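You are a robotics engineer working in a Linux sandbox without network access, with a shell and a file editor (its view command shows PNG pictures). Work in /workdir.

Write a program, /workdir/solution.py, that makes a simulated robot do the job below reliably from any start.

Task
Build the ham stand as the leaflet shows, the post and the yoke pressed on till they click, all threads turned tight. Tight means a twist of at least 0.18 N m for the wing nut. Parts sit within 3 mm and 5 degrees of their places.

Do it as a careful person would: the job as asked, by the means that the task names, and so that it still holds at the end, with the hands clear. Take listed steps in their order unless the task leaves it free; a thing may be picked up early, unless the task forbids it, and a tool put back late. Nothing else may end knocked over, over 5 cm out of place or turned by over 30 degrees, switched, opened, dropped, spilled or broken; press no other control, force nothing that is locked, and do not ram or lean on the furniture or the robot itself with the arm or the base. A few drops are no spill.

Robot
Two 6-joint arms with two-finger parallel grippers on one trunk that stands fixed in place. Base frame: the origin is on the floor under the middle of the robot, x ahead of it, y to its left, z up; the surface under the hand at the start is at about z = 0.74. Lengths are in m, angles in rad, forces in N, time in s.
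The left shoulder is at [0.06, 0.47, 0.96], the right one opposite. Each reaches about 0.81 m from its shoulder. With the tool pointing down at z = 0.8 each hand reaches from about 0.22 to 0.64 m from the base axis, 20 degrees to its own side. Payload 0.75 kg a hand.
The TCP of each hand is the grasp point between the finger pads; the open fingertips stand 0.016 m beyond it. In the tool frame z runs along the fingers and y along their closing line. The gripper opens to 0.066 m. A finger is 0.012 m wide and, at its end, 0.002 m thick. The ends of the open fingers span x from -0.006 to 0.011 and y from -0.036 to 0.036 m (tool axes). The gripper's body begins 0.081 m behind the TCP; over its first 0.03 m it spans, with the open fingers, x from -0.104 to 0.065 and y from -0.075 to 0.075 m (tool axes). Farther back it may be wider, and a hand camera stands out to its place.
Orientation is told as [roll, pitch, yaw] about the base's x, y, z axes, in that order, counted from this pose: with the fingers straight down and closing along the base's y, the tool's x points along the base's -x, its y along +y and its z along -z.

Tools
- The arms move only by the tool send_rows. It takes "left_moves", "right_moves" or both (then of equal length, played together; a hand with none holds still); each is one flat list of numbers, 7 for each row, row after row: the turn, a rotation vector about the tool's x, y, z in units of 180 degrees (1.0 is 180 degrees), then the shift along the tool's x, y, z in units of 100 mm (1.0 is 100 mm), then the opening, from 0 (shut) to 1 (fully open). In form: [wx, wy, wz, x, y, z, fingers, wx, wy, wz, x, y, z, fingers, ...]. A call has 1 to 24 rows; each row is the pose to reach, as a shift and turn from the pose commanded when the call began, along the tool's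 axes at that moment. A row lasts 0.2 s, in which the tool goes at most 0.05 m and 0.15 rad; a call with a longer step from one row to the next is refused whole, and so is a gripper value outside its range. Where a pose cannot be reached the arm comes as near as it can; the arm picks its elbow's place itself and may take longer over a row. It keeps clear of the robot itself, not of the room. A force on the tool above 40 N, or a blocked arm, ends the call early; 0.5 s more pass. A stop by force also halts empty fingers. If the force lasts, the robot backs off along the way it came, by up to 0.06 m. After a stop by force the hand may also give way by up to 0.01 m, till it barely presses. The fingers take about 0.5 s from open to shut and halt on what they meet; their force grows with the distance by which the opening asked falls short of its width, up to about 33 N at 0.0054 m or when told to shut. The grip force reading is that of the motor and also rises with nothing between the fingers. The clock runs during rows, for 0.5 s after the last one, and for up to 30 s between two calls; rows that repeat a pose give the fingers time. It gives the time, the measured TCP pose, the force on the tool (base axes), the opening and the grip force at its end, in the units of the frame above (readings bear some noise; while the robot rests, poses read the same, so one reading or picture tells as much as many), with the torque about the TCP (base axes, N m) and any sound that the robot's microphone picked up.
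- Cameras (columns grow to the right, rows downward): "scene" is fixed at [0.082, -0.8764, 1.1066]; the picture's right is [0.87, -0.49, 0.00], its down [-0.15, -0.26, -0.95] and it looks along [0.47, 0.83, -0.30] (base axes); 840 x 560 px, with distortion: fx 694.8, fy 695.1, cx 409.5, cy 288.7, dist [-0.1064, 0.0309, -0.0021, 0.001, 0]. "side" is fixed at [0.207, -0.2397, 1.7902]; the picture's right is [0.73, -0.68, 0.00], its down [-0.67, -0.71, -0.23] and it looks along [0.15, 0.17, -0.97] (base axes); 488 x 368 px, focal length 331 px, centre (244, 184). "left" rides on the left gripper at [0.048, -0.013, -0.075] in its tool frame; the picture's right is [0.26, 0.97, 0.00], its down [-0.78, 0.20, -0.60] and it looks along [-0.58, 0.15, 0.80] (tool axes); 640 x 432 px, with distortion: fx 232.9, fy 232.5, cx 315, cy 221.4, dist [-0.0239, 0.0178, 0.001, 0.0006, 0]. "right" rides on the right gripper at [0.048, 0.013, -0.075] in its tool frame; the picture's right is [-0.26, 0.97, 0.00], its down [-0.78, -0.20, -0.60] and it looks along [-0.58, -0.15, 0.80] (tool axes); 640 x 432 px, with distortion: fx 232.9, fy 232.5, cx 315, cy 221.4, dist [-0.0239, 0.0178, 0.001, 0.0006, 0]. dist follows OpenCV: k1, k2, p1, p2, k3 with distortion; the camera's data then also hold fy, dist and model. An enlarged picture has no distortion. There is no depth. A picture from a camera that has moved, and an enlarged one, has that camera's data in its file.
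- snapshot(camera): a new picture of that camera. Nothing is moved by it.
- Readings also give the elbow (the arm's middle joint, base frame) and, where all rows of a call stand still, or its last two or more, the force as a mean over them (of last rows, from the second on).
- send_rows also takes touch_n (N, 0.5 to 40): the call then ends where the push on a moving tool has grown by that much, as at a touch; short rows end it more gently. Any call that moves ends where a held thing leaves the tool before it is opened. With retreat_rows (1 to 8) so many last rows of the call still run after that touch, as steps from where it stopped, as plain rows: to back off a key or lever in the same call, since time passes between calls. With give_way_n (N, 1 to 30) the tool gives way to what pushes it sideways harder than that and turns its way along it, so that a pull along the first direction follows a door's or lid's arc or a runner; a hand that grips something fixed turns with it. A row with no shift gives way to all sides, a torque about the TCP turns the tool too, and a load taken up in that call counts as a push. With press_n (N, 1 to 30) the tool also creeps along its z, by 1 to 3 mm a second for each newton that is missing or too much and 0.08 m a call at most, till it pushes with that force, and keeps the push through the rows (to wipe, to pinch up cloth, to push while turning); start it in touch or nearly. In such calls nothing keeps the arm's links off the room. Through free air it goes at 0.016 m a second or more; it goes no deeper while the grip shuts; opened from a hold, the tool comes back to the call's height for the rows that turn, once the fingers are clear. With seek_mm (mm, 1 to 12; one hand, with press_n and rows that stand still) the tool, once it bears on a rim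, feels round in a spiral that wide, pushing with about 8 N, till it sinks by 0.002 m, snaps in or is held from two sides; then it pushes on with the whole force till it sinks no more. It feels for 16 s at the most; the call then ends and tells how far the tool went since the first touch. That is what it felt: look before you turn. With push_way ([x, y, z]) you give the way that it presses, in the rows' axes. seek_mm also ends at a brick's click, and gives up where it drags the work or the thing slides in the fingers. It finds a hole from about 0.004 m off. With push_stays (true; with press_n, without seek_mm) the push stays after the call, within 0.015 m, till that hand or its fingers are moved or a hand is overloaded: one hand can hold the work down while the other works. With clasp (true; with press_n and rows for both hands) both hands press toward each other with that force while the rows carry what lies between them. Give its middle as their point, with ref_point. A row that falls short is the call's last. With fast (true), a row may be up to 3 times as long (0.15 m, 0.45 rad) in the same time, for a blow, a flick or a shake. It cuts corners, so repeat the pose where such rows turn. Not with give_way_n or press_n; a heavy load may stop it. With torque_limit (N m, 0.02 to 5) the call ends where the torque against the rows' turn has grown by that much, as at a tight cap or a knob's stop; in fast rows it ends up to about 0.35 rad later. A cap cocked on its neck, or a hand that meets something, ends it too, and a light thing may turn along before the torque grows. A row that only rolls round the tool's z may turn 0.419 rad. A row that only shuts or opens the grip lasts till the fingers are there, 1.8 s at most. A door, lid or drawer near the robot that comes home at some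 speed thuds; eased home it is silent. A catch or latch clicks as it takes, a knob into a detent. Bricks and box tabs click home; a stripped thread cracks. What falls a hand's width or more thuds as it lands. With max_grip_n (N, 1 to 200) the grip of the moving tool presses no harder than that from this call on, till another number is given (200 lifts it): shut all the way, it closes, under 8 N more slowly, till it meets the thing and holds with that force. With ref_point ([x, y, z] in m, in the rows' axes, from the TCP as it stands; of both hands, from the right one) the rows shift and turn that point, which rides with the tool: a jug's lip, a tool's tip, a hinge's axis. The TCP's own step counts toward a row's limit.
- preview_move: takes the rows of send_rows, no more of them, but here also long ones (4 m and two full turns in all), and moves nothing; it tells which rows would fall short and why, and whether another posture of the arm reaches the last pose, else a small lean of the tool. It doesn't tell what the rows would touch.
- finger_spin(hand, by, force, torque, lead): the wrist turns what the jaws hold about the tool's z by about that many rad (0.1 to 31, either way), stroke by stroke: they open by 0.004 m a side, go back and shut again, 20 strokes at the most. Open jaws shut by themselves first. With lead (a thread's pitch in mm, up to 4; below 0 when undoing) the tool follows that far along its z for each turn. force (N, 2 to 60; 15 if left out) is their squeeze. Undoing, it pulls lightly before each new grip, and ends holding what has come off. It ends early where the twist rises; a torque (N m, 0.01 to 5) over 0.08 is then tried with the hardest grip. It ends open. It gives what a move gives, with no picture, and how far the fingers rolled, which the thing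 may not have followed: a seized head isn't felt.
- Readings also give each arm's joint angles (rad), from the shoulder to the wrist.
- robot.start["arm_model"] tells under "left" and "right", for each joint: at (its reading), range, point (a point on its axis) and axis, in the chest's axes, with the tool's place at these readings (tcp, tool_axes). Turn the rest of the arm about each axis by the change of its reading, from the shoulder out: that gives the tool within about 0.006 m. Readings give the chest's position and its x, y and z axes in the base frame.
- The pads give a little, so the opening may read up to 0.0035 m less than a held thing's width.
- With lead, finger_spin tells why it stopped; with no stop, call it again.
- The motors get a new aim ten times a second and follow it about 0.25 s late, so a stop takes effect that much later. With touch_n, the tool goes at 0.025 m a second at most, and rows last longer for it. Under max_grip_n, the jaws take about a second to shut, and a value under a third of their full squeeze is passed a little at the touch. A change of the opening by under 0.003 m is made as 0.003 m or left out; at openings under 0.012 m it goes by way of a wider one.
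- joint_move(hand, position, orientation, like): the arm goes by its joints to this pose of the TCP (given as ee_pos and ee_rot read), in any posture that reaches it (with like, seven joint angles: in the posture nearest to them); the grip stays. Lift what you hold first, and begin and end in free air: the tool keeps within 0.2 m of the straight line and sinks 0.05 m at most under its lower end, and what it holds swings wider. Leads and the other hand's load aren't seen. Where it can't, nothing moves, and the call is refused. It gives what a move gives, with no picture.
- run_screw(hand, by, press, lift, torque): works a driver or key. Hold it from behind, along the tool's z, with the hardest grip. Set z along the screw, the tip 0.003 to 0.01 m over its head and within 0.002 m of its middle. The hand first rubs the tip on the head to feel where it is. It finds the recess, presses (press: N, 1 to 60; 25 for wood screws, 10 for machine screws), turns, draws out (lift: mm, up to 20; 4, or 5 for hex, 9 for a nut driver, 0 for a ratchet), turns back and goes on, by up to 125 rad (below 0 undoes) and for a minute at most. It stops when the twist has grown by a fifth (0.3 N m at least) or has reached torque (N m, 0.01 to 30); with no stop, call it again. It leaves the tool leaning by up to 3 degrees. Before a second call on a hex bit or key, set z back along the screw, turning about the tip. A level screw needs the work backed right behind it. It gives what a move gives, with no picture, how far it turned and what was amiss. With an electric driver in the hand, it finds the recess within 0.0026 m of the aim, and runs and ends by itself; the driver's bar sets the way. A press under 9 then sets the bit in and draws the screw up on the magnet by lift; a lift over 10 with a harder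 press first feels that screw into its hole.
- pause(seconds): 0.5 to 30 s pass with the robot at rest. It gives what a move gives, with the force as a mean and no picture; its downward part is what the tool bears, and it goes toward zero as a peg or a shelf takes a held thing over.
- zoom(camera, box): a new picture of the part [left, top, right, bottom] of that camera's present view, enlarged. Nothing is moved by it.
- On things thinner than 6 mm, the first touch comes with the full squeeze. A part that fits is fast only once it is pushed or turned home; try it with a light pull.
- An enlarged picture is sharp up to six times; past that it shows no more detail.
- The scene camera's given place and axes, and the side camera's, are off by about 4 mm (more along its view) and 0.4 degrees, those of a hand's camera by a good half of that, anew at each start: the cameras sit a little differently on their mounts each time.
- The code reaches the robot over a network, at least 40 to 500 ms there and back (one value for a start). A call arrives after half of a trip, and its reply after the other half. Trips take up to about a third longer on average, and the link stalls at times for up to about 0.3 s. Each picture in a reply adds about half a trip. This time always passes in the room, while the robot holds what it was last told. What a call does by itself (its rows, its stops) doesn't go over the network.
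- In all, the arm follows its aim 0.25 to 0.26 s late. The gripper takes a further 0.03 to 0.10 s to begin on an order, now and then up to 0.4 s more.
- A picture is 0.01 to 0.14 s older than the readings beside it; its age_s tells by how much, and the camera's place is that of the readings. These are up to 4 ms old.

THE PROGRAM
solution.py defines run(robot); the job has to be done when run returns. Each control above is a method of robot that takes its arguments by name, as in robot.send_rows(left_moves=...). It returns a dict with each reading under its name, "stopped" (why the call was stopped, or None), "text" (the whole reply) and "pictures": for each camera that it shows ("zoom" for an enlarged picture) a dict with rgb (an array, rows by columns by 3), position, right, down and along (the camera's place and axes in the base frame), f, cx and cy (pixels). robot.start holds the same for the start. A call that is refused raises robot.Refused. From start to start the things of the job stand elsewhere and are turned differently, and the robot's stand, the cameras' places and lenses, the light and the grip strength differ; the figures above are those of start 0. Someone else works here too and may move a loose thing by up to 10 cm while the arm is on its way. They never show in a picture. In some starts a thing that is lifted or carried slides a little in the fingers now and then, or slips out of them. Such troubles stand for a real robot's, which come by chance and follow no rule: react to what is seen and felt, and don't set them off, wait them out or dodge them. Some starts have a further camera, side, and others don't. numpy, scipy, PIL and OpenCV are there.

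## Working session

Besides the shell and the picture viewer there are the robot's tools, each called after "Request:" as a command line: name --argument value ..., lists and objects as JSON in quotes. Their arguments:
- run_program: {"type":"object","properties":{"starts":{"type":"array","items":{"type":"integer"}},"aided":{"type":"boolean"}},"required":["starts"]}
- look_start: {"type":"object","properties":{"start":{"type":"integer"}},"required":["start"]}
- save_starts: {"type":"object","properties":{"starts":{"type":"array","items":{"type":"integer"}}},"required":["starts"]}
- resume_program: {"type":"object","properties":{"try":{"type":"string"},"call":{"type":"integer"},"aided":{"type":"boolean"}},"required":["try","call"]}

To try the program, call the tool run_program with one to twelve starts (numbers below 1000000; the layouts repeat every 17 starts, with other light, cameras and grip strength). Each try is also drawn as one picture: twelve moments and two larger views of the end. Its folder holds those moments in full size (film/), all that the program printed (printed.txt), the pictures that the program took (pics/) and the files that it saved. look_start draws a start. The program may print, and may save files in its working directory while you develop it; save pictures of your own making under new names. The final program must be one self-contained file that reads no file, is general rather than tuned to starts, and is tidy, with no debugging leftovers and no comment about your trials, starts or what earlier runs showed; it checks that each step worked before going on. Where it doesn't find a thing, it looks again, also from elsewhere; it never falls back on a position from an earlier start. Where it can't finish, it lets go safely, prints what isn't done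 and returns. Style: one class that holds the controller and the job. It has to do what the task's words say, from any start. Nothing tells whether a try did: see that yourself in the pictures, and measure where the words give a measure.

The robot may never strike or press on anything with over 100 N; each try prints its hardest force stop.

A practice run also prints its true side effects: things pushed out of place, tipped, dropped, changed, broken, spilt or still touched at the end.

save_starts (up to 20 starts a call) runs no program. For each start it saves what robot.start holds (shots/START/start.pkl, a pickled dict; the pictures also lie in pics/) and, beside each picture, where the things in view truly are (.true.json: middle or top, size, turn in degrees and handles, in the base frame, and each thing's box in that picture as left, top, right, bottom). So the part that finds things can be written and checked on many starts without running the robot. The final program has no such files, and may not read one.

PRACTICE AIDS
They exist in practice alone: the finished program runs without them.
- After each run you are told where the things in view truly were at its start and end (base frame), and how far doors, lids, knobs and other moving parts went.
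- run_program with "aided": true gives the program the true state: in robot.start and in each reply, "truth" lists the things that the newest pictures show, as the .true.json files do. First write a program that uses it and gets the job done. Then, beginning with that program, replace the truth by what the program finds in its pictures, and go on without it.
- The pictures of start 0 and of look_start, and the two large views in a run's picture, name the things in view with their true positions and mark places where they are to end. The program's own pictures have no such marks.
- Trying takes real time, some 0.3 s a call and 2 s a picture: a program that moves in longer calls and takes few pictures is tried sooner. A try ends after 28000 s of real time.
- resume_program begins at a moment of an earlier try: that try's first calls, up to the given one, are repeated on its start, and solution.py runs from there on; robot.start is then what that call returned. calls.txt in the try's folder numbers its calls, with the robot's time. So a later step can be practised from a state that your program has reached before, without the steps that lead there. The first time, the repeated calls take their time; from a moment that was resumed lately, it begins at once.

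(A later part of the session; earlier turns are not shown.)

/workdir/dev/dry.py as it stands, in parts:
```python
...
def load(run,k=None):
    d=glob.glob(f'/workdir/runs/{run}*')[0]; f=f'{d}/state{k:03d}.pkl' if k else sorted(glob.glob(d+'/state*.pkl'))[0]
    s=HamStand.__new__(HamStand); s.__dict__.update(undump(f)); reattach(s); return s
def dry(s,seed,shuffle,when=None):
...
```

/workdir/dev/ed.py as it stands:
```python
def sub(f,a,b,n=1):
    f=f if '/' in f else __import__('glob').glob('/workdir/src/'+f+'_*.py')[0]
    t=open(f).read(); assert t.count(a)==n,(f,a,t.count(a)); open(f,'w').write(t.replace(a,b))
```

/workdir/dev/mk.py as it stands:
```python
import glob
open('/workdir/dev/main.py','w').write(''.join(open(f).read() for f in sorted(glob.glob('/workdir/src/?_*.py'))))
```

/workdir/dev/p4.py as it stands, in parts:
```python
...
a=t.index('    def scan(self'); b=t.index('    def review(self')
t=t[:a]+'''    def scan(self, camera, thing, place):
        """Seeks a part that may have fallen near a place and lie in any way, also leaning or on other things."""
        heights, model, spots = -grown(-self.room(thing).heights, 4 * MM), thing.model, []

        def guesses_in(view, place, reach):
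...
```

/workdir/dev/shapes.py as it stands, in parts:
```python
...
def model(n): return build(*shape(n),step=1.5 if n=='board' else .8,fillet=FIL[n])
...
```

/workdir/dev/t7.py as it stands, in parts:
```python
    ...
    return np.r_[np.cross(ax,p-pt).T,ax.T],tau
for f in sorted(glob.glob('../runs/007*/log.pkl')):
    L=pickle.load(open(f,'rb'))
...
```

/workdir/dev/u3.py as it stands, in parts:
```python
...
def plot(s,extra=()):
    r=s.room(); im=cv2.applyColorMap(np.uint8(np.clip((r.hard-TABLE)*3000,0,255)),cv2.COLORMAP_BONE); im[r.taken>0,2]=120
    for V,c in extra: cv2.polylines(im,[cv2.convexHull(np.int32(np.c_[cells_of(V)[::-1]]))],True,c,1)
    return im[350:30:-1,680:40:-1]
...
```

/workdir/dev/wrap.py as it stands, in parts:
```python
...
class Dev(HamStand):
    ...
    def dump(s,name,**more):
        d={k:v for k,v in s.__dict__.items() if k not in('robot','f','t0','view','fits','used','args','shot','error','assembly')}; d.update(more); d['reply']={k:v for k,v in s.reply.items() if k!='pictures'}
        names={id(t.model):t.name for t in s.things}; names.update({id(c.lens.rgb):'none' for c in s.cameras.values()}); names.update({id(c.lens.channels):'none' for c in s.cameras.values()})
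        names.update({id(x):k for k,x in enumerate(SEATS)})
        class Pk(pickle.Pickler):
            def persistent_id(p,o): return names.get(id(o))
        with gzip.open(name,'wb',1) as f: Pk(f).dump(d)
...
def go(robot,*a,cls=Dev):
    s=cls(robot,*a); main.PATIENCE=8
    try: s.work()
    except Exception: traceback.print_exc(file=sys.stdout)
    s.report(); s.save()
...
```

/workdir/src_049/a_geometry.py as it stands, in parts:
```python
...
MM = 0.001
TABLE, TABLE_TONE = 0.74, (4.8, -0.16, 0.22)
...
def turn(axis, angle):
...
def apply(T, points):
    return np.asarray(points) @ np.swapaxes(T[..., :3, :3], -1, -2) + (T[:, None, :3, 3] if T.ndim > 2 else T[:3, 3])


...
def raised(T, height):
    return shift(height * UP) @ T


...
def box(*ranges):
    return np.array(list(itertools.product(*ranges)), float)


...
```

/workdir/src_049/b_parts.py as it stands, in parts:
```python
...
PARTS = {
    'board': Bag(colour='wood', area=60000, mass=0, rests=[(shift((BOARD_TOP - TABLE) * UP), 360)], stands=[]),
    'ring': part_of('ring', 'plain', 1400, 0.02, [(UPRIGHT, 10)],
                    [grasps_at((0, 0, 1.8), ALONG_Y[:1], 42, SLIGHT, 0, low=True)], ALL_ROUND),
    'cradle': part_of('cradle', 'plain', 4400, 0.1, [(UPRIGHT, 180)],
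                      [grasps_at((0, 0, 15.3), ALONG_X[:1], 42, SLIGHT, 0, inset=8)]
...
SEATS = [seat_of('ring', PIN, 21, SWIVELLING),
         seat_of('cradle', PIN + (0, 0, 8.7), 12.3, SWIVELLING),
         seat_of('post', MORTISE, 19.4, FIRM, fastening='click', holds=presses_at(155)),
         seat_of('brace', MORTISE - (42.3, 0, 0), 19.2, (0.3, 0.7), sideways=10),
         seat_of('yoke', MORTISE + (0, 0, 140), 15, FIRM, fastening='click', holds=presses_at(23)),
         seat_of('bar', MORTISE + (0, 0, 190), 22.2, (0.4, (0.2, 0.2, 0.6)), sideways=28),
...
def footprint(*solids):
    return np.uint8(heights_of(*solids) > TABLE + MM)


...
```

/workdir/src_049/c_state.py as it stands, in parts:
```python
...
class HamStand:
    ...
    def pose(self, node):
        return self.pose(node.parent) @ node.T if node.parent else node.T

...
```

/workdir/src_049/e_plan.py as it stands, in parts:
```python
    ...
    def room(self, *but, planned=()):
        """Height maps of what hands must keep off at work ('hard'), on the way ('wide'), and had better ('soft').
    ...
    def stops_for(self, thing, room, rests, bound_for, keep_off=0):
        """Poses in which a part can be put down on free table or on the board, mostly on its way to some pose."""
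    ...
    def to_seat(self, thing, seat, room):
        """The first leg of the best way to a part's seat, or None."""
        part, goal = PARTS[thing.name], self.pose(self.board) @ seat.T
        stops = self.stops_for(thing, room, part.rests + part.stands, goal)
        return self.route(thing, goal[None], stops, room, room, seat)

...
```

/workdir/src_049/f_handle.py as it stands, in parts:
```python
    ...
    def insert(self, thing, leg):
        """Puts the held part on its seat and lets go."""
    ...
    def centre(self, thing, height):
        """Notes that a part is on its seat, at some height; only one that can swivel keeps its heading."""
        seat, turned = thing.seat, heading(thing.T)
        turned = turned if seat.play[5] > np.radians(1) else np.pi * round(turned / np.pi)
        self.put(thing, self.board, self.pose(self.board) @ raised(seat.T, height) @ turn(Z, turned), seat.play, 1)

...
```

View /workdir/runs/050_start248/film.png

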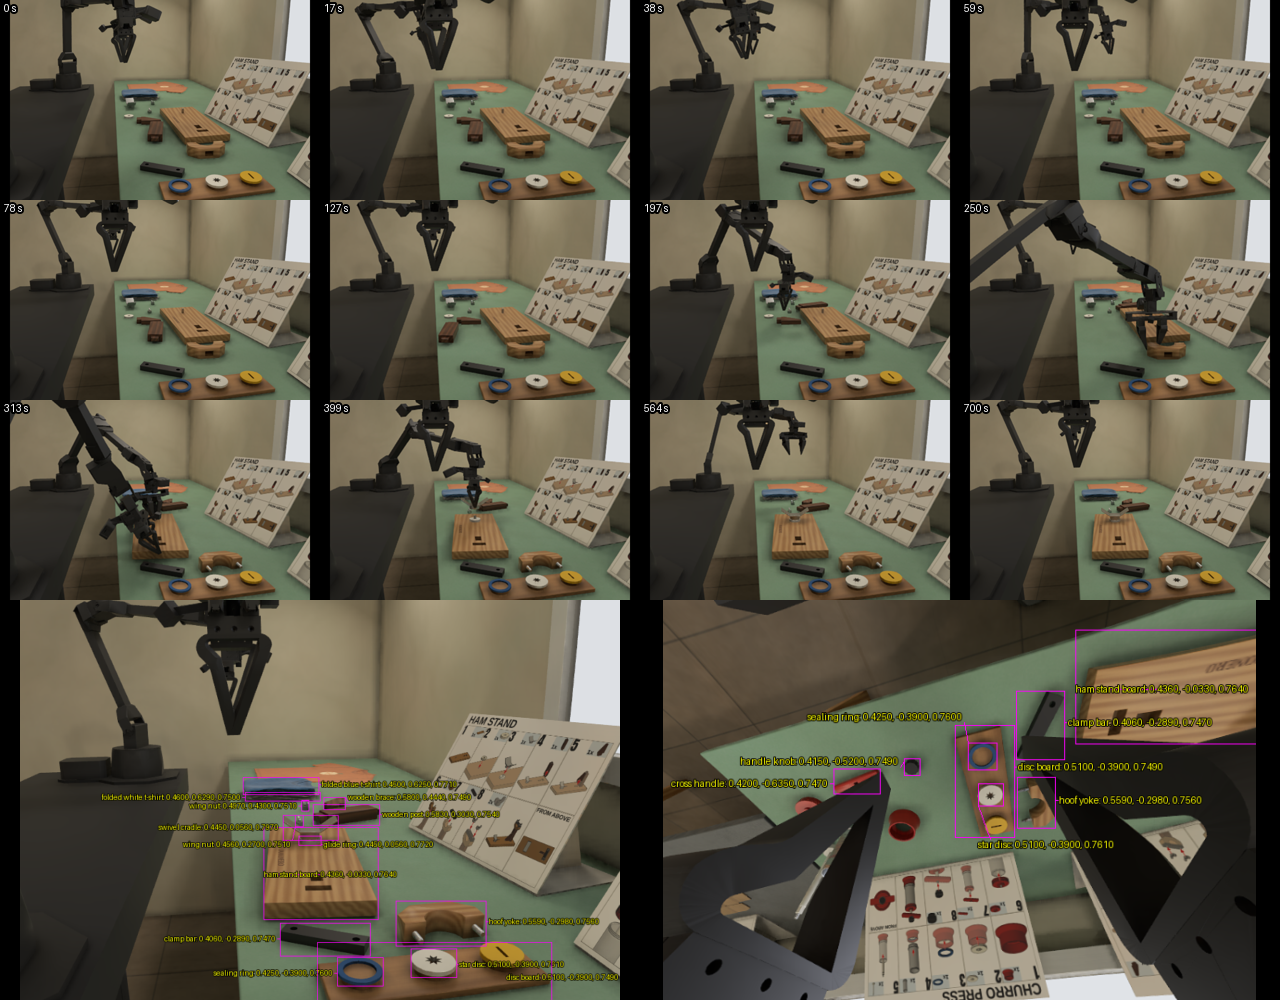

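```bash
cd /workdir; cat src/e_plan.py; cat dev/u3.py
```

```text
    # ------------------------------------------------------------ planning

    def room(self, *but, planned=()):
        """Height maps of what hands must keep off at work ('hard'), on the way ('wide'), and had better ('soft').

        Other things are only known as what no picture showed to be table, so just their lower part is taken as certain.
        The 'planned' seats count as filled.
        """
        levels = np.cumprod(self.unknown, 2).sum(2).repeat(2, 0).repeat(2, 1)
        nearest = ndimage.minimum_filter1d((levels == 0).argmax(0) + 1000 * (levels > 0).all(0), 121)
        brink = np.arange(MAP_SIZE[0])[:, None] < nearest
        others = np.where(brink, TABLE, np.r_[TABLE, LEVELS[1:], 1.05][levels]).astype(np.float32)
        solids = [V for thing in self.things if thing.found and thing not in but and not self.holder(thing)
                  for V in solids_at(thing.model, self.pose(thing))]
        solids += [V for seat in planned for V in solids_at(seat.body, self.pose(self.board) @ seat.T)]
        heights = heights_of(*solids)
        hard = grown(np.maximum(heights, others.clip(max=TABLE + 0.04)), 3 * MM)
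        return Bag(hard=hard, wide=np.maximum(hard, grown(heights, self.berth)),
                   soft=grown(np.maximum(heights, others), 10 * MM), heights=heights, taken=np.uint8(levels > 0),
                   brink=grown(np.uint8(brink), 0.02))

    def holder(self, thing):
        return next((arm for arm in self.arms if arm.held is thing), None)

    def crowding(self, arm, T, gaps, room, margin=None, carried=None):
        """For poses of the tool: nought if the arm is well clear, one if it is close to something, else infinite.

        Poses that are passed on the way have a 'margin' of height, and have to keep wider off. Carrying a part over
        the table's edge costs more.
        """
        forearm = self.pose(arm.parent) @ joint_frames(np.nan_to_num(self.joints_at(arm, T) + arm.slip))[2]
        hand = apply(T, hand_points(np.broadcast_to(gaps, len(T)))) - HAND_MARGIN[:, None] * UP
        limit, margin = (room.hard, 0) if margin is None else (room.wide, margin)
        bodies = [(hand, limit), (apply(forearm, FOREARM_SKIN) - 0.015 * UP, limit)]
        cost = np.where(hand[..., 0].min(1) < TRUNK, np.inf, 0)
        for points, limit in bodies + ([] if carried is None else [(apply(T, carried), room.hard)]):
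            cells, height = cells_of(points), points[..., 2] - margin
            hits, close = (height < limit[cells]).any(1), (height < room.soft[cells]).any(1)
            cost = np.maximum(cost, np.where(hits, np.inf, close))
        return cost if carried is None else cost + 2 * room.brink[cells_of(apply(T, carried).mean(1))]

    def effort(self, arm, T, lift, caution=0):
        """How awkward it is to reach tool poses and to back away and lift from them; 'caution' shuns stretching."""
        ways = (T, backed(T, APPROACH), raised(T, lift))
        q = [self.joints_at(arm, way) for way in ways]
        twisted = np.max([abs(other - q[0]).max(-1) for other in q[1:]], 0) > 1
        stretch = np.nan_to_num(1 - (np.min(q, 0)[..., 2] - LOWEST[2]) / 0.3).clip(0, 1)
        near_trunk = norm(backed(ways[1], WRIST_TO_TOOL)[..., :2, 3], axis=-1) < TRUNK + 0.07
        cost = sum(map(strain, q)) / 2 + 0.5 * tilt(T) ** 2 + caution * stretch ** 2
        return np.where(twisted | near_trunk, np.inf, cost)

    def closeness(self, arm, T, gaps, room):
        """The crowding at grasps and on the way to them."""
        cost = self.crowding(arm, T, gaps, room)
        for back in (0.02, APPROACH):
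            free = np.flatnonzero(cost < np.inf)
            if len(free):
                cost[free] = np.maximum(cost[free], self.crowding(arm, backed(T[free], back), gaps[free], room))
        return cost

    def stops_for(self, thing, room, rests, bound_for, keep_off=0):
        """Poses in which a part can be put down on free table or on the board, mostly on its way to some pose."""
        board, poses = self.pose(self.board), []
        holes = footprint(apply(board, box((70, 155), (-25, 25), (0,)) * MM))
        on_board = (room.heights > BOARD_TOP - 0.003) & (room.heights < BOARD_TOP + 0.003)
        free_board = (grown(np.uint8(~on_board | holes), 8 * MM) == 0) & (PARTS[thing.name].colour != 'wood')
        free_table = grown(np.uint8((room.heights > TABLE + MM) | room.taken), 12 * MM) == 0
        places = np.array(list(itertools.product(np.arange(0.28, 0.7, 0.02), np.arange(-0.5, 0.5, 0.02), [0])))
        off_table, off_board = np.broadcast_to(keep_off, (2, *MAP_SIZE))
        supports = (free_table & (off_table == 0), TABLE), (free_board & (off_board == 0), board[2, 3])
        for rest, period in rests:
            for yaw in np.radians(np.arange(0, period, 15)):
                T = turn(Z, yaw + heading(board)) @ rest
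                T[:2, 3] -= apply(T, thing.model.centre)[:2]
                cells = cells_of(apply(T, PARTS[thing.name].skin[::3]) + places[:, None])
                for free, level in supports:
                    poses += list(shift(places[free[cells].all(1)] + level * UP) @ T)
        poses = np.reshape(poses, (-1, 4, 4))
        detour = sum(norm((poses - T)[:, :2, 3], axis=1) for T in (self.pose(thing), bound_for))
        return poses[np.argsort((detour + 0.2) ** 2 * np.random.default_rng(0).random(len(poses)))[:1500]]

    def to_seat(self, thing, seat, room):
        """The first leg of the best way to a part's seat, or None."""
        part, goal = PARTS[thing.name], self.pose(self.board) @ seat.T
        stops = self.stops_for(thing, room, part.rests + part.stands, goal)
        return self.route(thing, goal[None], stops, room, room, seat)

    def to_free_place(self, thing, room, area, planned=()):
        """The leg to a place off an area of the table and off the board's ends, where hands have to work; or None."""
        later = self.room(thing, planned=planned)
        ends = [apply(self.pose(self.board), box(span, (-90, 90), (0,)) * MM) for span in ((-135, -55), (150, 200))]
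        area = grown(area | footprint(*solids_at(thing.model, self.pose(thing))), 0.01)
        goals = self.stops_for(thing, later, PARTS[thing.name].rests, self.pose(self.board), [area, footprint(*ends)])
        return self.route(thing, goals, goals[:0], room, later)

    def to_tip_over(self, thing, room):
        """The first leg of the way to a pose from which a part tips into one of its usual rests, or None."""
        part = PARTS[thing.name]
        goals, stops = (self.stops_for(thing, room, rests, self.pose(thing)) for rests in (part.tips, part.falls))
        return self.route(thing, goals, stops, room, room)

    def lies_oddly(self, thing):
        part = PARTS[thing.name]
        return norm(lean_off(thing.name, self.pose(thing), part.rests + part.stands)) > np.radians(20)

    def route(self, thing, goals, stops, room, later, seat=None):
        """The first leg of the best way to bring a part to one of its goals, with up to two stops, or None.

        The part is taken in the room as it is now, and has to be within reach at its goal in the 'later' one.
        """
        part, start = PARTS[thing.name], self.pose(thing)
        grasps, poses = part.grasps, np.concatenate([start[None], goals, stops])
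        at_goal = (np.arange(len(poses)) > 0) & (np.arange(len(poses)) <= len(goals))
        holds, seated = part.symmetries[:, None] @ grasps.T, at_goal & bool(seat)
        n, s, g = self.holds_above_ground(thing, poses, holds, seated)
        extra = grasps.cost / 2 + np.where(seated[:, None], grasps.seating, 0)
        lift = LIFT + seated[n] * (seat.depth if seat else 0)
        cost = np.full((len(poses), len(holds), 2, len(grasps.T)), np.inf, np.float32)
        for a, arm in enumerate(self.arms):
            effort = self.effort(arm, poses[n] @ holds[s, g], lift[:, None])
            cost[n, s, a, g] = effort + extra[n, g] + thing.doubts[a, g] / 2
        checked, holder = np.zeros(len(poses), bool), self.holder(thing)
        if holder:
            cost[0], checked[0] = np.inf, True
            cost[(0, holder.leg.symmetry, *holder.leg.index)] = 0
        around = apply(poses, part.skin[::7])
        cramped = grown(np.uint8(later.taken | (later.heights > TABLE + MM)), 0.035)[cells_of(around)].mean(1)
        distance, on_board = norm(poses[:, :2, 3] - start[:2, 3], axis=1), around[..., 2].min(1) > TABLE + 0.02
        stay = 1.5 + distance * (1 if seat else 3) + np.where(on_board, 0.3 if seat else 1.5, 2 * cramped)
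        rooms = [room] + [later] * (len(poses) - 1)
        while visits := cheapest_visits(cost.min(1), stay, at_goal):
            fresh = list({n for n, _, _ in visits if not checked[n]})
            for n, (a, arm) in itertools.product(fresh, enumerate(self.arms)):
                s, g = np.nonzero(cost[n, :, a] < np.inf)
                if len(s):
                    cost[n, s, a, g] += self.closeness(arm, poses[n] @ holds[s, g], grasps.opening[g], rooms[n])
            checked[fresh] = True
            if fresh:
                continue
            visits = [(n, cost[n, :, a, g].argmin(), a, g) for n, a, g in visits]
            for n, s, a, g in visits[bool(holder):]:
                if not self.gets_to(self.arms[a], thing, poses[n], holds[s, g], g, rooms[n], seated[n] and seat):
                    near = 1 + np.flatnonzero(norm((poses[1:] - poses[n])[:, :2, 3], axis=1) < 0.03)
                    cost[(near, slice(None), a) if n and not seated[n] else (n, s, a, g)] = np.inf
                    break
            else:
                (_, first, a, g), (there, second, _, _) = visits[:2]
                return Bag(arm=self.arms[a], index=(a, g), symmetry=first, hold=holds[first, g], width=grasps.width[g],
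                           opening=grasps.opening[g], goal=poses[there] @ holds[second, g] @ inv(holds[first, g]),
                           seat=seat if at_goal[there] else None, thing=thing, dip=grasps.dip[g])
        return None

    def gets_to(self, arm, thing, T, hold, g, room, seat):
        """Whether there are free ways between the arm's rest and a part at some pose, with the part and without it."""
        part, rest, above = PARTS[thing.name], self.station(arm, *AT_REST), LIFT * UP
        if seat:
            above = above + seat.depth * UP + self.pose(self.board)[:3, :3] @ seat.sideways
        ends = [(backed(T @ hold, APPROACH), part.grasps.opening[g], None),
                (shift(above) @ T @ hold, part.grasps.width[g], apply(inv(hold), part.skin))]
        return all(self.way(arm, rest, end, gap, room, carried) is not None for end, gap, carried in ends)

    @staticmethod
    def holds_above_ground(thing, poses, holds, seated):
        """The indices of pose, symmetry and grasp at which the hand points down and clears what the part rests on."""
        rows, kinds = np.unique(poses[:, 2, :3].round(3) + 0.0, axis=0, return_inverse=True)
        points = hand_points(PARTS[thing.name].grasps.opening)
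        down, clear = [], []
        for up in rows:
            ups = up @ holds[..., :3, :3]
            lowest = ((ups[:, :, None] * points).sum(-1) - HAND_MARGIN).min(-1) + holds[..., :3, 3] @ up
            down.append(ups[..., 2] < -0.15)
            clear.append(lowest > (thing.model.corners @ up).min())
        return np.nonzero(np.array(down)[kinds] & (np.array(clear)[kinds] | seated[:, None, None]))

    def fastening_hold(self, thing, opening):
        """The best arm and hold for pressing a part home or for turning it."""
        holds, room = thing.seat.holds, self.room(thing)
        T = self.pose(thing) @ holds
        costs = [self.effort(arm, T, LIFT) + self.closeness(arm, T, np.full(len(T), opening), room) + 4 * tilt(T) ** 2
                 + 0.3 * abs(np.nan_to_num(self.joints_at(arm, T)[:, 5]) + STROKE) for arm in self.arms]
        a, g = np.unravel_index(np.argmin(costs), np.shape(costs))
        if costs[a][g] == np.inf:
            raise RuntimeError(f'the {thing.name} is out of reach')
        return Bag(arm=self.arms[a], hold=holds[g], opening=opening)

    def drag_for(self, thing):
        """Arm, hold and way for dragging a part with the fingertips to where it has more room or is nearer; or None."""
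        T, room, skin = self.pose(thing), self.room(thing), apply(self.pose(thing), PARTS[thing.name].skin[::3])
        core = apply(T, thing.model.solids[0].mean(0))
        holds = shift(core * [1, 1, 0] + heights_of(*solids_at(thing.model, T))[cells_of(core)] * UP) @ FINGERTIPS_DOWN
        touched = distance_to(thing.model, apply(inv(T) @ holds, hand_points(0))).min(1)
        holds, level = holds[touched > touched.max() - 3 * MM], skin[:, Z].min()
        ways = np.concatenate([length * ALL_ROUND[:, :3, X] for length in (0, 0.03, 0.06, 0.1)])
        tracks = room.hard[cells_of(skin + np.linspace(0.3, 1, 8)[:, None, None, None] * ways[:, None])]
        hemmed = np.mean([(grown(room.hard, margin)[cells_of(skin + ways[:, None])] > level + 0.01).mean(1)
                          for margin in (0.015, 0.03, 0.06)], 0)
        far = np.min([norm((core + ways - arm.shoulder[:3, 3])[:, :2], axis=1) for arm in self.arms], 0)
        costs = hemmed + 10 * far.clip(0.55) + norm(ways, axis=1) + room.brink[cells_of(core + ways)]
        costs += (tracks[-1] < level - 0.008).mean(1)
        free = (tracks < level + 0.008).mean((0, 2)) > 0.98
        for way in ways[[k for k in np.argsort(costs) if free[k] and costs[k] < costs[0]]]:
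            efforts = [sum(self.effort(arm, H, LIFT) + self.closeness(arm, H, np.zeros(len(H)), room)
                           for H in shift(np.outer((0, 0.5, 1), way))[:, None] @ holds) for arm in self.arms]
            a, g = np.unravel_index(np.argmin(efforts), np.shape(efforts))
            if efforts[a][g] < np.inf:
                return Bag(arm=self.arms[a], hold=inv(T) @ holds[g], opening=0.0, way=way)
        return None

    def ways_up(self, arm, T, gap, room, carried):
        """Free straight ways up from a pose, also slanting inward or aside, as joint readings with their cost."""
        inward = (self.pose(arm.parent) - T)[:3, 3] * [1, 1, 0]
        ways = [Bag(path=self.joints_at(arm, T[None]), cost=0)]
        for height, (pull, aside) in itertools.product(RISES, SLANTS):
            step = height * UP + pull * inward + aside * np.cross(UP, inward)
            line = between(T, shift(step) @ T, 3 * int(norm(step) / 0.036 + 1))
            path = np.r_[ways[0].path, self.joints_at(arm, line[2::3])]
            if strain(path[-1]) < np.inf and abs(np.diff(path, axis=0)).max() < 0.5:
                crowding = self.crowding(arm, line, gap, room, 0, carried)
                if crowding[1 if pull else -1:].max() < np.inf:
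                    ways.append(Bag(path=path, cost=norm(step) + 0.05 * crowding.clip(max=10).sum()))
        return ways

    def way(self, arm, here, there, gap, room, carried=None):
        """Joint readings that lead from one pose to another, as low as is safe; or None."""
        best, least = None, np.inf
        pairs = list(itertools.product(*(self.ways_up(arm, T, gap, room, carried) for T in (here, there))))
        tops = tool_of(np.array([(up.path[-1], down.path[-1]) for up, down in pairs]))[..., :3, 3]
        costs = [up.cost + down.cost for up, down in pairs] + norm(tops[:, 0] - tops[:, 1], axis=1)
        for k in np.argsort(costs):
            if costs[k] < least:
                up, down = (way.path for way in pairs[k])
                across = np.linspace(up[-1], down[-1], int(abs(up[-1] - down[-1]).max() / 0.04) + 3)
                margin = 0.02 * np.sin(np.linspace(0, np.pi, len(across)))[:, None] ** 0.5 * min(1, len(across) / 10)
                T = self.pose(arm.parent) @ tool_of(across + arm.slip) @ arm.tool.T
                cost = costs[k] + 0.4 * self.crowding(arm, T, gap, room, margin, carried).max()
                if cost < least:
                    best, least = np.r_[up[1:], across[[0, -1]], down[::-1]], cost
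        return best

    def seat_effort(self, boards):
        """How awkward all the steps would be with the board at some poses."""
        board, total = self.pose(self.board), 0
        solids = solids_at(self.board.model, board)
        moves = (boards @ inv(board))[:, None]
        for seat in SEATS:
            part, grasps = PARTS[seat.kind], PARTS[seat.kind].grasps
            T = board @ seat.T @ part.symmetries[::1 + len(part.symmetries) // 20, None] @ grasps.T
            g = np.broadcast_to(np.arange(len(grasps.T)), T.shape[:2])
            T, g = T[grasps.seating[g] < np.inf], g[grasps.seating[g] < np.inf]
            heights = heights_of(*solids)
            points = apply(T, hand_points(grasps.opening[g])) - HAND_MARGIN[:, None] * UP
            hard, soft = ((points[..., 2] < grown(heights, m)[cells_of(points)]).any(1) for m in (3 * MM, 10 * MM))
            cost = (grasps.cost[g] + grasps.seating[g] + soft)[~hard]
            efforts = [(self.effort(arm, moves @ T[~hard], LIFT + seat.depth, 3) + cost).min(1) for arm in self.arms]
            total = total + np.min(efforts, 0)
            solids += solids_at(seat.body, board @ seat.T)
        return total

    def handles_for(self, path, room=None):
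        """Arms and holds for sliding the board along a path, with their effort."""
        choices = []
        left_first = apply(path[0], PIN * MM)[1] > apply(path[0], MORTISE * MM)[1]
        for arm, handle in zip(self.arms if left_first else self.arms[::-1], HANDLES):
            T = path[[0, len(path) // 2, -1], None] @ handle.T
            pull = (T[-1] - T[0])[:, :3, 3]
            across = (pull * T[0, :, :3, X]).sum(1) ** 2 / ((pull ** 2).sum(1) + 1e-4)
            cost = self.effort(arm, T, 0.01).max(0) + handle.cost + across * (handle is HANDLES[0])
            free = np.flatnonzero(cost < np.inf)
            if room and len(free):
                cost[free] += self.closeness(arm, T[0, free], handle.opening[free], room)
            g = cost.argmin()
            choices.append(Bag(arm=arm, hold=handle.T[g], opening=handle.opening[g], width=handle.width[g],
                               cost=cost[g]))
        return choices

    def sweep(self, goal, room):
        """The board's path to a pose, the area it covers, the parts in its way and whether anything else is."""
        board = self.pose(self.board)
        path = np.r_[board[None], between(board, goal, 8)]
        prints = [apply(T, self.board.model.solids[0]) for T in path]
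        now, area = footprint(prints[0]), footprint(*prints)
        blocked = (grown(area, 8 * MM) & room.taken & (grown(now, 10 * MM) == 0)).sum() > 12
        area = grown(area, 14 * MM) | grown(footprint(prints[-1]), 26 * MM)
        in_way = [thing for thing in self.things[1:] if thing.found and thing.parent is None
                  and area[cells_of(apply(self.pose(thing), PARTS[thing.name].skin))].any()]
        return Bag(path=path, area=area, in_way=in_way, blocked=blocked)

    def work_place(self):
        """The sweep that brings all steps within easy reach, or None if the board had best stay."""
        board, room = self.pose(self.board), self.room()
        goals = []
        for place in itertools.product(np.arange(0.32, 0.55, 0.02), np.arange(-0.28, 0.29, 0.02)):
            for T in turn(Z, np.radians(range(-24, 25, 8))) @ board:
                goals.append(shift(np.r_[place - apply(T, MORTISE * MM)[:2], 0]) @ T)
        goals = np.array([T for T in goals if norm((T - board)[:3, 3]) < 0.32])
        costs = (2 * self.seat_effort(goals) + 6 * norm((goals - board)[:, :3, 3], axis=1)
                 + 2 * norm((goals - board)[:, :2, 0], axis=1) ** 2)
        best, least = None, 2 * self.seat_effort(board[None])[0] - 4
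        for goal, cost in sorted(zip(goals, costs), key=lambda pair: pair[1]):
            if cost >= least:
                break
            sweep = self.sweep(goal, room)
            cost += 1.2 * len(sweep.in_way)
            if cost < least and not sweep.blocked:
                whole, rest = (sum(handle.cost for handle in self.handles_for(sweep.path[k:])) / 2 for k in (0, 4))
                if cost + min(whole, rest + 2) < least:
                    best, least = sweep, cost + min(whole, rest + 2)
        return best
import time; t=time.time()
from wrap import *
print('import',time.time()-t,{k:len(p.grasps.T) for k,p in PARTS.items() if k!='board'},[len(h.T) for h in HANDLES])
import json
def fake(n):
    """state from the truth of a start; obstacles carved from truth boxes"""
    st=pickle.load(open(f'/workdir/shots/{n}/start.pkl','rb')); s=HamStand(Bag(start=st)); T={}
    for f in glob.glob(f'/workdir/shots/{n}/pics/*.true.json'):
        for t in json.load(open(f))['things']: T[t['name'],tuple(t['centre'])]=t
    sol=[]
    for (name,c),t in T.items():
        th=next((x for x in s.things if TRUE[x.name]==name and not x.found),None); R=turn(Z,np.radians(t['yaw']))
        if th is None: sol.append(apply(shift(c)@R,box(*[(-d/2,d/2) for d in t['size']]))); continue
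        cands=[R@PARTS[th.name].rests[-1][0]] if t['tilt']<45 else [turn(Z,k*np.pi/2)@R@r for k in range(4) for r,_ in PARTS[th.name].rests if abs(r[2,2])<.5]
        v=view_of(st['pictures']['side']); best=None
        for P in cands:
            P=raised(P,TABLE); P[:2,3]+=np.array(c[:2])-apply(P,th.model.centre)[:2]
            f=fit_edges(v,th.model,P,np.diag(spread(4,(.3,.3,1))**2),[]) if len(cands)>1 else None; sc=f.score if f else 0
            if best is None or sc>best[0]: best=sc,P
        s.put(th,None,best[1],ON_SUPPORT,1)
    H=heights_of(*[V for V in sol if V[:,2].min()<.9])[::2,::2]; s.unknown=(H[...,None]>LEVELS+.001)|(VOXELS[...,0]<.26); b=s.board.T[:3,3]; s.unknown|=(VOXELS[...,0]>b[0]+.135)&(abs(VOXELS[...,1]-b[1]-.08)<.22)|(VOXELS[...,0]>b[0]+.12)&(VOXELS[...,1]<b[1]-.42)
    for a in s.arms: a.q=s.joints_at(a,shift((.3,.42*SIDES[a.name],1.03))@DOWN); s.refresh(a)
    return s
def plot(s,extra=()):
    r=s.room(); im=cv2.applyColorMap(np.uint8(np.clip((r.hard-TABLE)*3000,0,255)),cv2.COLORMAP_BONE); im[r.taken>0,2]=120
    for V,c in extra: cv2.polylines(im,[cv2.convexHull(np.int32(np.c_[cells_of(V)[::-1]]))],True,c,1)
    return im[350:30:-1,680:40:-1]
if __name__=='__main__':
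  ims=[]
  for n in range(17):
    s=fake(n); t=time.time(); w=s.work_place()
    if not w: print(n,'none',[x.found for x in s.things]); continue
    B=w.path[-1]; print(n,'%.1fs'%(time.time()-t),'post',apply(B,MORTISE*MM)[:2],'turn %.0f'%np.degrees(offset(w.path[0],B)[5]),'seat %.1f'%s.seat_effort(B[None])[0],[x.name for x in w.in_way],[round(float(c.cost),1) for c in s.handles_for(w.path,s.room(s.board,*w.in_way))])
    ims.append(cv2.resize(plot(s,[(apply(B,s.board.model.solids[0]),(0,255,0))]),None,fx=.6,fy=.6,interpolation=cv2.INTER_AREA))
  ims+=[0*ims[0]]*3; cv2.imwrite('../pics/a.png',np.vstack([np.hstack(ims[k:k+4]) for k in range(0,len(ims)-3,4)]))
```

```bash
cd /workdir; ls runs | awk -F'start' '{ if ($2%17==10) print }' | tr '\n' ' '; cat > dev/p1.py <<'E'
from dry import *
def setup(run='047_start214',flip=0):
    s=load(run); g={t.name:t for t in s.things}; nuts=[t for t in s.things if t.name=='nut']
    def place(t,x,y,yaw,rest=0):
        T=turn(Z,np.radians(yaw))@raised(PARTS[t.name].rests[rest][0],TABLE); T[:2,3]+=np.array([x,y])-apply(T,t.model.centre)[:2]; t.T=T; t.parent=None
    place(s.board,.436,-.033,-96); place(g['post'],.583,.303,17+180*flip); place(g['brace'],.58,.444,-13); place(g['yoke'],.559,-.298,2)
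    for k,n in enumerate(('ring','cradle')):
        t=g[n]; t.seat=SEATS[k]; t.parent=s.board; t.T=SEATS[k].T.copy(); t.fast=True
    return s,g
if __name__=='__main__':
  ims=[]
  for flip in (0,1):
    s,g=setup(flip=flip); p=g['post']; t=time.time()
    leg=s.to_seat(p,SEATS[2],s.room(p)); print(flip,leg and (leg.arm.name,leg.index,leg.goal[:3,3],bool(leg.seat)),time.time()-t)
    st=s.stops_for(p,s.room(p),PARTS['post'].rests,s.pose(s.board)@SEATS[2].T); c=apply(st,p.model.centre[None])[:,0]; print(len(st),(c[:,1]<0).sum(),(c[:,2]>.77).sum())
    ims.append(plot(s,[(apply(T,p.model.corners),(0,255,0)) for T in st[::10]]))
  cv2.imwrite('../pics/a.png',np.vstack(ims))
E
cd dev; python3 p1.py
```

```text
028_start129 030_start146 031_start146 034_start146 035_start146 036_start146 037_start163 039_start180 042_start197 047_start214 049_start231 050_start248 import 0.8575222492218018 {'ring': 10, 'cradle': 47, 'post': 95, 'brace': 193, 'yoke': 66, 'bar': 88, 'nut': 127} [240, 59]
0 None 0.6633238792419434
1500 414 0
1 None 0.6587555408477783
1500 424 0
```

View /workdir/pics/a.png

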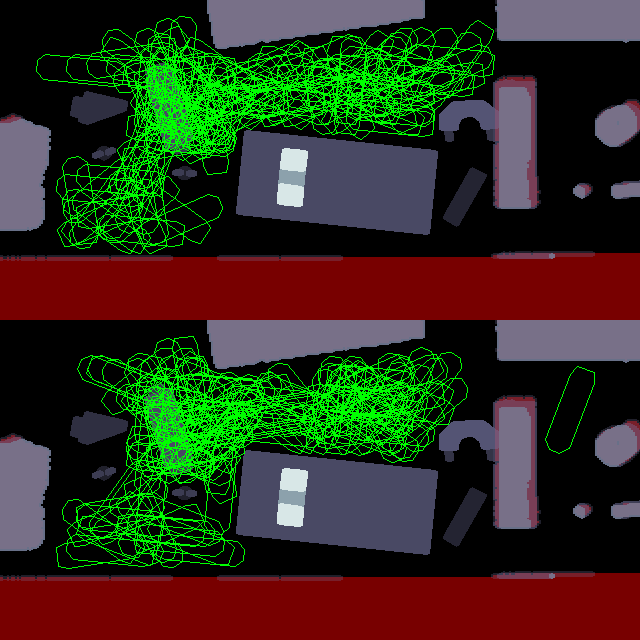

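```bash
cd /workdir/dev; grep -l "from dry" *.py | tr '\n' ' '; for f in $(grep -l "dry(" *.py | grep -v '^dry.py' | head -3); do echo "## $f"; cat $f; done; for l in $(seq 0 16); do ls -d ../runs/0[34]*/ | sed 's#../runs/##; s#/##' | awk -F'start' -v l=$l '$2%17==l' | while read r; do [ -f ../runs/$r/log.txt ] && grep -q "SAVED" ../runs/$r/log.txt && head -1 ../runs/$r/log.txt | grep -q '^\[3 ' && echo $r; done | tr '\n' ' '; echo; done
```

```text
p1.py t_a.py t_c.py w2.py w4.py w5.py w8.py x1.py x3.py x4.py x5.py y4.py z2.py z4.py z6.py ## w4.py
from dry import *
s=fake(14); t=s.things[5]; G=PARTS['yoke'].grasps; S=PARTS['yoke'].symmetries; T=(s.pose(t)@S[:,None]@G.T).reshape(-1,4,4); op=np.tile(G.opening,2); room=s.room(t); print(s.pose(t))
for arm in s.arms:
    e=s.effort(arm,T,LIFT); q=s.joints_at(arm,T); c=s.closeness(arm,T,op,room)
    for i in np.flatnonzero(np.isfinite(q).all(1)&(T[:,2,2]<-.3)):
        P=apply(T[i],hand_points(op[i]))-HAND_MARGIN[:,None]*UP; hit=P[:,2]<room.hard[cells_of(P)]
        print(arm.name,i,'w %.0f lean %.0f'%(np.tile(G.width,2)[i]*1e3,np.degrees(tilt(T[i]))),'e %.1f c %s'%(e[i],c[i]),q[i],P[hit].mean(0) if hit.any() else '')
im=[plot(s)]
s=load('027_start110',167); P=Dry.pick
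def pick(s,t,leg):
    P(s,t,leg); print(t.name,sys._getframe(2).f_code.co_name,leg.arm.name,'w %.0f'%(leg.width*1e3),apply(leg.goal,t.model.centre),'up',leg.goal[2,:3],'yaw %.0f'%np.degrees(heading(leg.goal)))
Dry.pick=pick; dry(s,0,0)
cv2.imwrite('../pics/a.png',np.vstack(im))
## w5.py
import os; os.environ['OMP_NUM_THREADS']=os.environ['OPENBLAS_NUM_THREADS']='1'
from dry import *
from multiprocessing import Pool
RUNS={int(d[-3:])%17:d.split('/')[-1] for d in sorted(glob.glob('/workdir/runs/02[78]_start*')) if '129' not in d}
def base(n): return load(RUNS[n]) if n in RUNS else fake(n)
def job(a):
    n,seed,sh,when=a; s=base(n)
    try: ok,tr=dry(s,seed,sh,when)
    except Exception: ok,tr=False,traceback.format_exc()
    if not ok:
        pickle.dump((s.first,plot(s)),open('/tmp/fail_%d_%d.pkl'%(n,seed),'wb')); Dev.dump(s,'/tmp/failstate_%d_%d.pkl'%(n,seed))
    return a,ok,tr
if __name__=='__main__':
    jobs=eval(sys.argv[1])
    for a,ok,tr in Pool(2).imap(job,jobs): print(a,'ok' if ok else 'FAIL',tr.replace('nutL nutR* tightR','N').replace('ringL* cradleL*','RC'),flush=True)
## x1.py
from dry import *
for k in (486,502,512):
    s=load('029_start134',k); print(k,*dry(s,0,0),flush=True)
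030_start136 037_start153 040_start187 042_start204 047_start221 
030_start137 037_start154 039_start171 040_start188 042_start205 047_start222 
030_start138 037_start155 040_start189 042_start206 047_start223 
030_start139 037_start156 039_start173 040_start190 042_start207 047_start224 
030_start140 037_start157 039_start174 040_start191 046_start208 
037_start158 040_start192 046_start209 
030_start142 037_start159 039_start176 040_start193 046_start210 
037_start160 039_start177 040_start194 046_start211 
030_start144 037_start161 039_start178 040_start195 046_start212 
030_start145 037_start162 039_start179 042_start196 047_start213 
030_start146 037_start163 039_start180 042_start197 047_start214 
039_start181 042_start198 047_start215 
030_start148 039_start182 042_start199 047_start216 
039_start183 042_start200 047_start217 
030_start150 040_start184 042_start201 047_start218 
030_start151 040_start185 042_start202 047_start219 
037_start152 039_start169 040_start186 042_start203 047_start220 
```

```bash
cd /workdir/dev; cat > e2.py <<'E'
from ed import sub
sub('e','''        """Poses in which a part can be put down on free table or on the board, mostly on its way to some pose."""
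        board, poses = self.pose(self.board), []
        holes = footprint(apply(board, box((70, 155), (-25, 25), (0,)) * MM))
''','''        """Poses in which a part can be put down on free table or on the board, mostly on its way to some pose.

        Only the post is large enough to lie across the mortises.
        """
        board, poses = self.pose(self.board), []
        holes = footprint(apply(board, box((70, 155), (-25, 25), (0,)) * MM)) * (thing.name != 'post')
''')
sub('e',"for span in ((-135, -55), (150, 200))]","for span in ((-135, -55), (150, 200))]")
E
python3 e2.py && python3 mk.py; python3 p1.py; cat > fz.py <<'E'
import os; os.environ['OMP_NUM_THREADS']=os.environ['OPENBLAS_NUM_THREADS']='1'
from dry import *
from multiprocessing import Pool
cv2.setNumThreads(1)
RUNS={}
for d in sorted(glob.glob('/workdir/runs/0[34]*_start*')):
    if os.path.exists(d+'/log.txt') and d[-12:-9] in('037','039','040','042','046','047') and '213' not in d and open(d+'/log.txt').readline().startswith('[3 '): RUNS.setdefault(int(d[-3:])%17,[]).append(d.split('/')[-1])
def job(a):
    n,seed,sh,when=a; s=load(RUNS[n][seed%len(RUNS[n])])
    if not all(t.found for t in s.things): return a,True,'skipped'
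    try: ok,tr=dry(s,seed*17+n,sh,when)
    except Exception: ok,tr=False,traceback.format_exc()
    if not ok:
        pickle.dump((s.first,plot(s)),open('/tmp/fail_%d_%d.pkl'%(n,seed),'wb')); Dev.dump(s,'/tmp/failstate_%d_%d.pkl'%(n,seed))
    return a,ok,tr
if __name__=='__main__':
    jobs=eval(sys.argv[1])
    for a,ok,tr in Pool(2).imap_unordered(job,jobs): print(a,'ok' if ok else 'FAIL',tr.replace('nutL nutR* tightR','N').replace('ringL* cradleL*','RC'),flush=True)
E
timeout 500 python3 fz.py "[(n,0,0,1) for n in range(4,14)]"
```

```text
import 0.8480150699615479 {'ring': 10, 'cradle': 47, 'post': 95, 'brace': 193, 'yoke': 66, 'bar': 88, 'nut': 127} [240, 59]
0 ('left', (np.int64(0), np.int64(68)), array([ 0.47, -0.2 ,  0.78]), False) 1.7561006546020508
1500 462 50
1 ('left', (np.int64(0), np.int64(23)), array([0.41, 0.01, 0.78]), False) 2.8283841609954834
1500 477 65
import 0.8091976642608643 {'ring': 10, 'cradle': 47, 'post': 95, 'brace': 193, 'yoke': 66, 'bar': 88, 'nut': 127} [240, 59]
(5, 0, 0, 1) ok MOVED postR braceL slide RC postR* braceL braceL* yokeR* barR* N N | 48s room 0.16
(4, 0, 0, 1) ok MOVED postR braceL slide RC postR* braceL braceL braceL* yokeR yokeR* barR* N N | 56s room 0.09
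(7, 0, 0, 1) ok MOVED postR braceR barR slide ringL* cradleL cradleR* postR postR* braceR braceR* yokeR* barR* N N | 69s room 0.02
(6, 0, 0, 1) ok slide MOVED postL braceL yokeR barR slide RC braceL postL postR* braceL braceL braceR* yokeR* barR* N N | 97s room 0.03
(9, 0, 0, 1) ok skipped
(8, 0, 0, 1) ok MOVED postR braceL yokeR slide RC postR postR* braceL braceR* yokeR* barR barR* N N | 82s room 0.05
(10, 0, 0, 1) ok MOVED postR braceL yokeR slide RC braceL postR* braceL braceL braceR* yokeR* barR* N N | 75s room 0.08
(11, 0, 0, 1) ok MOVED postL braceL slide RC postL* braceL braceL* yokeR* barR* N N | 58s room 0.06
(12, 0, 0, 1) ok MOVED yokeR slide postL yokeR slide RC postL* braceL braceL braceL* yokeR* barR* N N | 85s room 0.07
(13, 0, 0, 1) ok MOVED postR braceR slide RC postR* braceR braceR* yokeR yokeR* barR* N N | 61s room 0.05
```

```bash
cd /workdir/dev; rm -f /tmp/fail*.pkl; (nohup python3 fz.py "[(n,k,(0,0,.03,.05)[k%4],(1,2,1,3,2,4,1,6)[k%8]) for k in range(1,9) for n in range(17)]" > fz1.txt 2>&1 &) ; cat > ../solution.py <<'E'
import sys; sys.path.insert(0,'/workdir/dev')
import wrap
def run(robot): wrap.go(robot)
E
```

```text
(no output)
```

Request:
run_program --starts '[248]'

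```text
start 248: the program ran to its end; ended at 1394 s after 731 calls; force stops 0; side effects: none; picture: runs/051_start248/film.png
truly, at the start (base frame, m): ham stand board middle [0.585, 0.056, 0.764], turned -89.0 degrees; glide ring middle [0.354, 0.212, 0.744], turned -171.0 degrees; swivel cradle middle [0.376, 0.397, 0.76], turned -176.0 degrees; wooden brace middle [0.43, 0.124, 0.749], turned -96.0 degrees; clamp bar middle [0.406, -0.289, 0.747], turned -120.0 degrees; wooden post middle [0.437, -0.018, 0.754], turned -103.0 degrees; hoof yoke middle [0.555, -0.203, 0.756], turned 87.0 degrees; wing nut middle [0.497, 0.43, 0.751], turned -74.0 degrees; wing nut middle [0.456, 0.27, 0.751], turned 88.0 degrees; sealing ring middle [0.425, -0.39, 0.76], turned 90.0 degrees; star disc middle [0.51, -0.39, 0.761], turned 90.0 degrees; disc board middle [0.51, -0.39, 0.749], turned -90.0 degrees
truly, at the end (base frame, m): ham stand board middle [0.428, -0.037, 0.764], turned -99.0 degrees; glide ring middle [0.442, 0.051, 0.772], turned -39.0 degrees; swivel cradle middle [0.442, 0.051, 0.797], turned 80.0 degrees; wooden brace middle [0.412, -0.134, 0.798], turned -99.0 degrees; clamp bar middle [0.405, -0.175, 0.965], turned 81.0 degrees; wooden post middle [0.406, -0.176, 0.836], turned 81.0 degrees; hoof yoke middle [0.406, -0.176, 0.944], turned -100.0 degrees; wing nut middle [0.447, -0.183, 0.984], turned -70.0 degrees; wing nut middle [0.364, -0.169, 0.984], turned 124.0 degrees; sealing ring middle [0.425, -0.39, 0.76], turned 90.0 degrees; handle knob middle [0.415, -0.52, 0.749], turned 90.0 degrees; star disc middle [0.51, -0.39, 0.761], turned 90.0 degrees; disc board middle [0.51, -0.39, 0.749], turned -90.0 degrees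; folded blue t-shirt middle [0.45, 0.625, 0.771], turned -89.0 degrees; cross handle middle [0.42, -0.635, 0.747], turned -84.0 degrees; folded white t-shirt middle [0.46, 0.629, 0.75], turned -91.0 degrees
Mishap: a move was stopped: stopped in row 6 (left hand): the held thing left the tool; the commanded pose is now the measured one
Mishap: the yoke is not where it was
Mishap: the ring is not where it was
Mishap: a move was stopped: stopped in row 11 (left hand): the held thing left the tool; the commanded pose is now the measured one
Mishap: a move was stopped: stopped in row 12 (right hand): the held thing left the tool; the commanded pose is now the measured one
The ham stand is built.
```

```bash
cd /workdir; grep -E "\] > (pick|slide|find|drag)|TROUBLE" runs/051_start248/log.txt | sed -E 's/ r[0-9]+\]/]/; s/ +/ /g' | cut -c1-110; wc -l dev/fz1.txt; grep FAIL dev/fz1.txt | cut -c1-400
```

```text
[52 77s] > pick post left g24 seat 0 goal [0.52 0.3 0.75] lean 30
[63 104s] TROUBLE a move was stopped: stopped in row 6 (left hand): the held thing left the tool; the commande
[68 111s] > find post
[71 111s] > pick post left g24 seat 0 goal [0.52 0.3 0.75] lean 30
[91 155s] > pick brace left g5 seat 0 goal [0.41 0.28 0.75] lean 0
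[111 195s] > pick yoke right g18 seat 0 goal [ 0.56 -0.26 0.76] lean 10
[115 215s] TROUBLE the yoke is not where it was [('step', 2198), ('prepare', 2121), ('bring_board_near', 2103)
[117 217s] > find yoke
[126 237s] > pick yoke right g20 seat 0 goal [ 0.56 -0.26 0.76] lean 10
[145 278s] > slide [ 0.59 -0.09 0.77] -> [ 0.42 -0.18 0.77]
[176 336s] > pick ring left g5 seat 1 goal [0.45 0.05 0.77] lean 0
[180 353s] TROUBLE the ring is not where it was [('step', 2199), ('mount', 2128), ('carry', 2082), ('pick', 17
[182 354s] > find ring
[185 354s] > pick ring left g6 seat 1 goal [0.45 0.05 0.77] lean 10
[213 401s] > pick cradle left g5 seat 1 goal [0.45 0.05 0.78] lean 0
[240 443s] > pick post left g23 seat 0 goal [0.41 0.01 0.78] lean 20
[250 476s] TROUBLE a move was stopped: stopped in row 11 (left hand): the held thing left the tool; the comman
[255 483s] > find post
[263 497s] > pick post left g2 seat 0 goal [ 0.39 -0.02 0.78] lean 30
[282 544s] > pick post right g55 seat 1 goal [ 0.42 -0.17 0.77] lean 35
[294 583s] TROUBLE a move was stopped: stopped in row 12 (right hand): the held thing left the tool; the comma
[299 589s] > find post
[308 608s] > pick post right g55 seat 1 goal [ 0.42 -0.17 0.77] lean 35
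[343 680s] > pick brace left g9 seat 0 goal [0.38 0.26 0.76] lean 40
[365 725s] > pick brace left g42 seat 0 goal [ 0.4 -0.02 0.79] lean 10
[384 762s] > pick brace right g120 seat 1 goal [ 0.43 -0.13 0.77] lean 20
[416 813s] > pick yoke right g26 seat 1 goal [ 0.42 -0.17 0.91] lean 30
[449 870s] > pick bar right g15 seat 1 goal [ 0.42 -0.17 0.96] lean 0
[480 925s] > pick nut left g126 seat 0 goal [0.38 0. 0.77] lean 0
[499 959s] > pick nut right g126 seat 1 goal [ 0.38 -0.17 0.97] lean 0
[615 1175s] > pick nut left g126 seat 0 goal [0.38 0. 0.77] lean 0
[634 1214s] > pick nut right g126 seat 1 goal [ 0.45 -0.18 0.97] lean 0
206 dev/fz1.txt
(4, 2, 0.03, 1) FAIL MOVED postR braceL slide RC postR postL* braceL braceL braceL* yokeR yokeR* barR* N nutL nutR !the right arm finds no free way(mount>carry>set_down>travel) nutR !the right arm finds no free way(mount>carry>set_down>travel)
(6, 2, 0.03, 1) FAIL Traceback (most recent call last):
(4, 3, 0.05, 3) FAIL Traceback (most recent call last):
(8, 7, 0.05, 6) FAIL Traceback (most recent call last):
```

```bash
cd /workdir; pgrep -f fz.py; grep -c " ok " dev/fz1.txt; grep -c skipped dev/fz1.txt; grep -vE "^\([0-9, .]+\) ok" dev/fz1.txt | grep -vE "^\s+(\^|~)" | cut -c1-200 | grep -vE "^    " ; echo; grep " ok " dev/fz1.txt | grep '!' | cut -c1-300; echo; grep " ok " dev/fz1.txt | awk '{print NF}' | sort -n | uniq -c | tr '\n' ';'
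```

```text
132
2
import 0.9462432861328125 {'ring': 10, 'cradle': 47, 'post': 95, 'brace': 193, 'yoke': 66, 'bar': 88, 'nut': 127} [240, 59]
(4, 2, 0.03, 1) FAIL MOVED postR braceL slide RC postR postL* braceL braceL braceL* yokeR yokeR* barR* N nutL nutR !the right arm finds no free way(mount>carry>set_down>travel) nutR !the right arm fin
(6, 2, 0.03, 1) FAIL Traceback (most recent call last):
  File "/workdir/dev/fz.py", line 11, in job
  File "/workdir/dev/dry.py", line 52, in dry
  File "/workdir/dev/main.py", line 2190, in step
  File "/workdir/dev/main.py", line 2062, in find
  File "/workdir/dev/main.py", line 1187, in review
  File "/workdir/dev/main.py", line 1090, in search
  File "/workdir/dev/main.py", line 1061, in blobs_like
AttributeError: 'NoneType' object has no attribute 'colours'

(4, 3, 0.05, 3) FAIL Traceback (most recent call last):
  File "/workdir/dev/fz.py", line 11, in job
  File "/workdir/dev/dry.py", line 52, in dry
  File "/workdir/dev/main.py", line 2190, in step
  File "/workdir/dev/main.py", line 2062, in find
  File "/workdir/dev/main.py", line 1187, in review
  File "/workdir/dev/main.py", line 1090, in search
  File "/workdir/dev/main.py", line 1061, in blobs_like
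AttributeError: 'NoneType' object has no attribute 'colours'

(8, 7, 0.05, 6) FAIL Traceback (most recent call last):
  File "/workdir/dev/fz.py", line 11, in job
  File "/workdir/dev/dry.py", line 52, in dry
  File "/workdir/dev/main.py", line 2190, in step
  File "/workdir/dev/main.py", line 2062, in find
  File "/workdir/dev/main.py", line 1187, in review
  File "/workdir/dev/main.py", line 1090, in search
  File "/workdir/dev/main.py", line 1061, in blobs_like
AttributeError: 'NoneType' object has no attribute 'colours'



      2 6;      1 20;     17 21;     22 22;     32 23;     28 24;     10 25;     12 26;      5 27;      1 29;      2 31;
```

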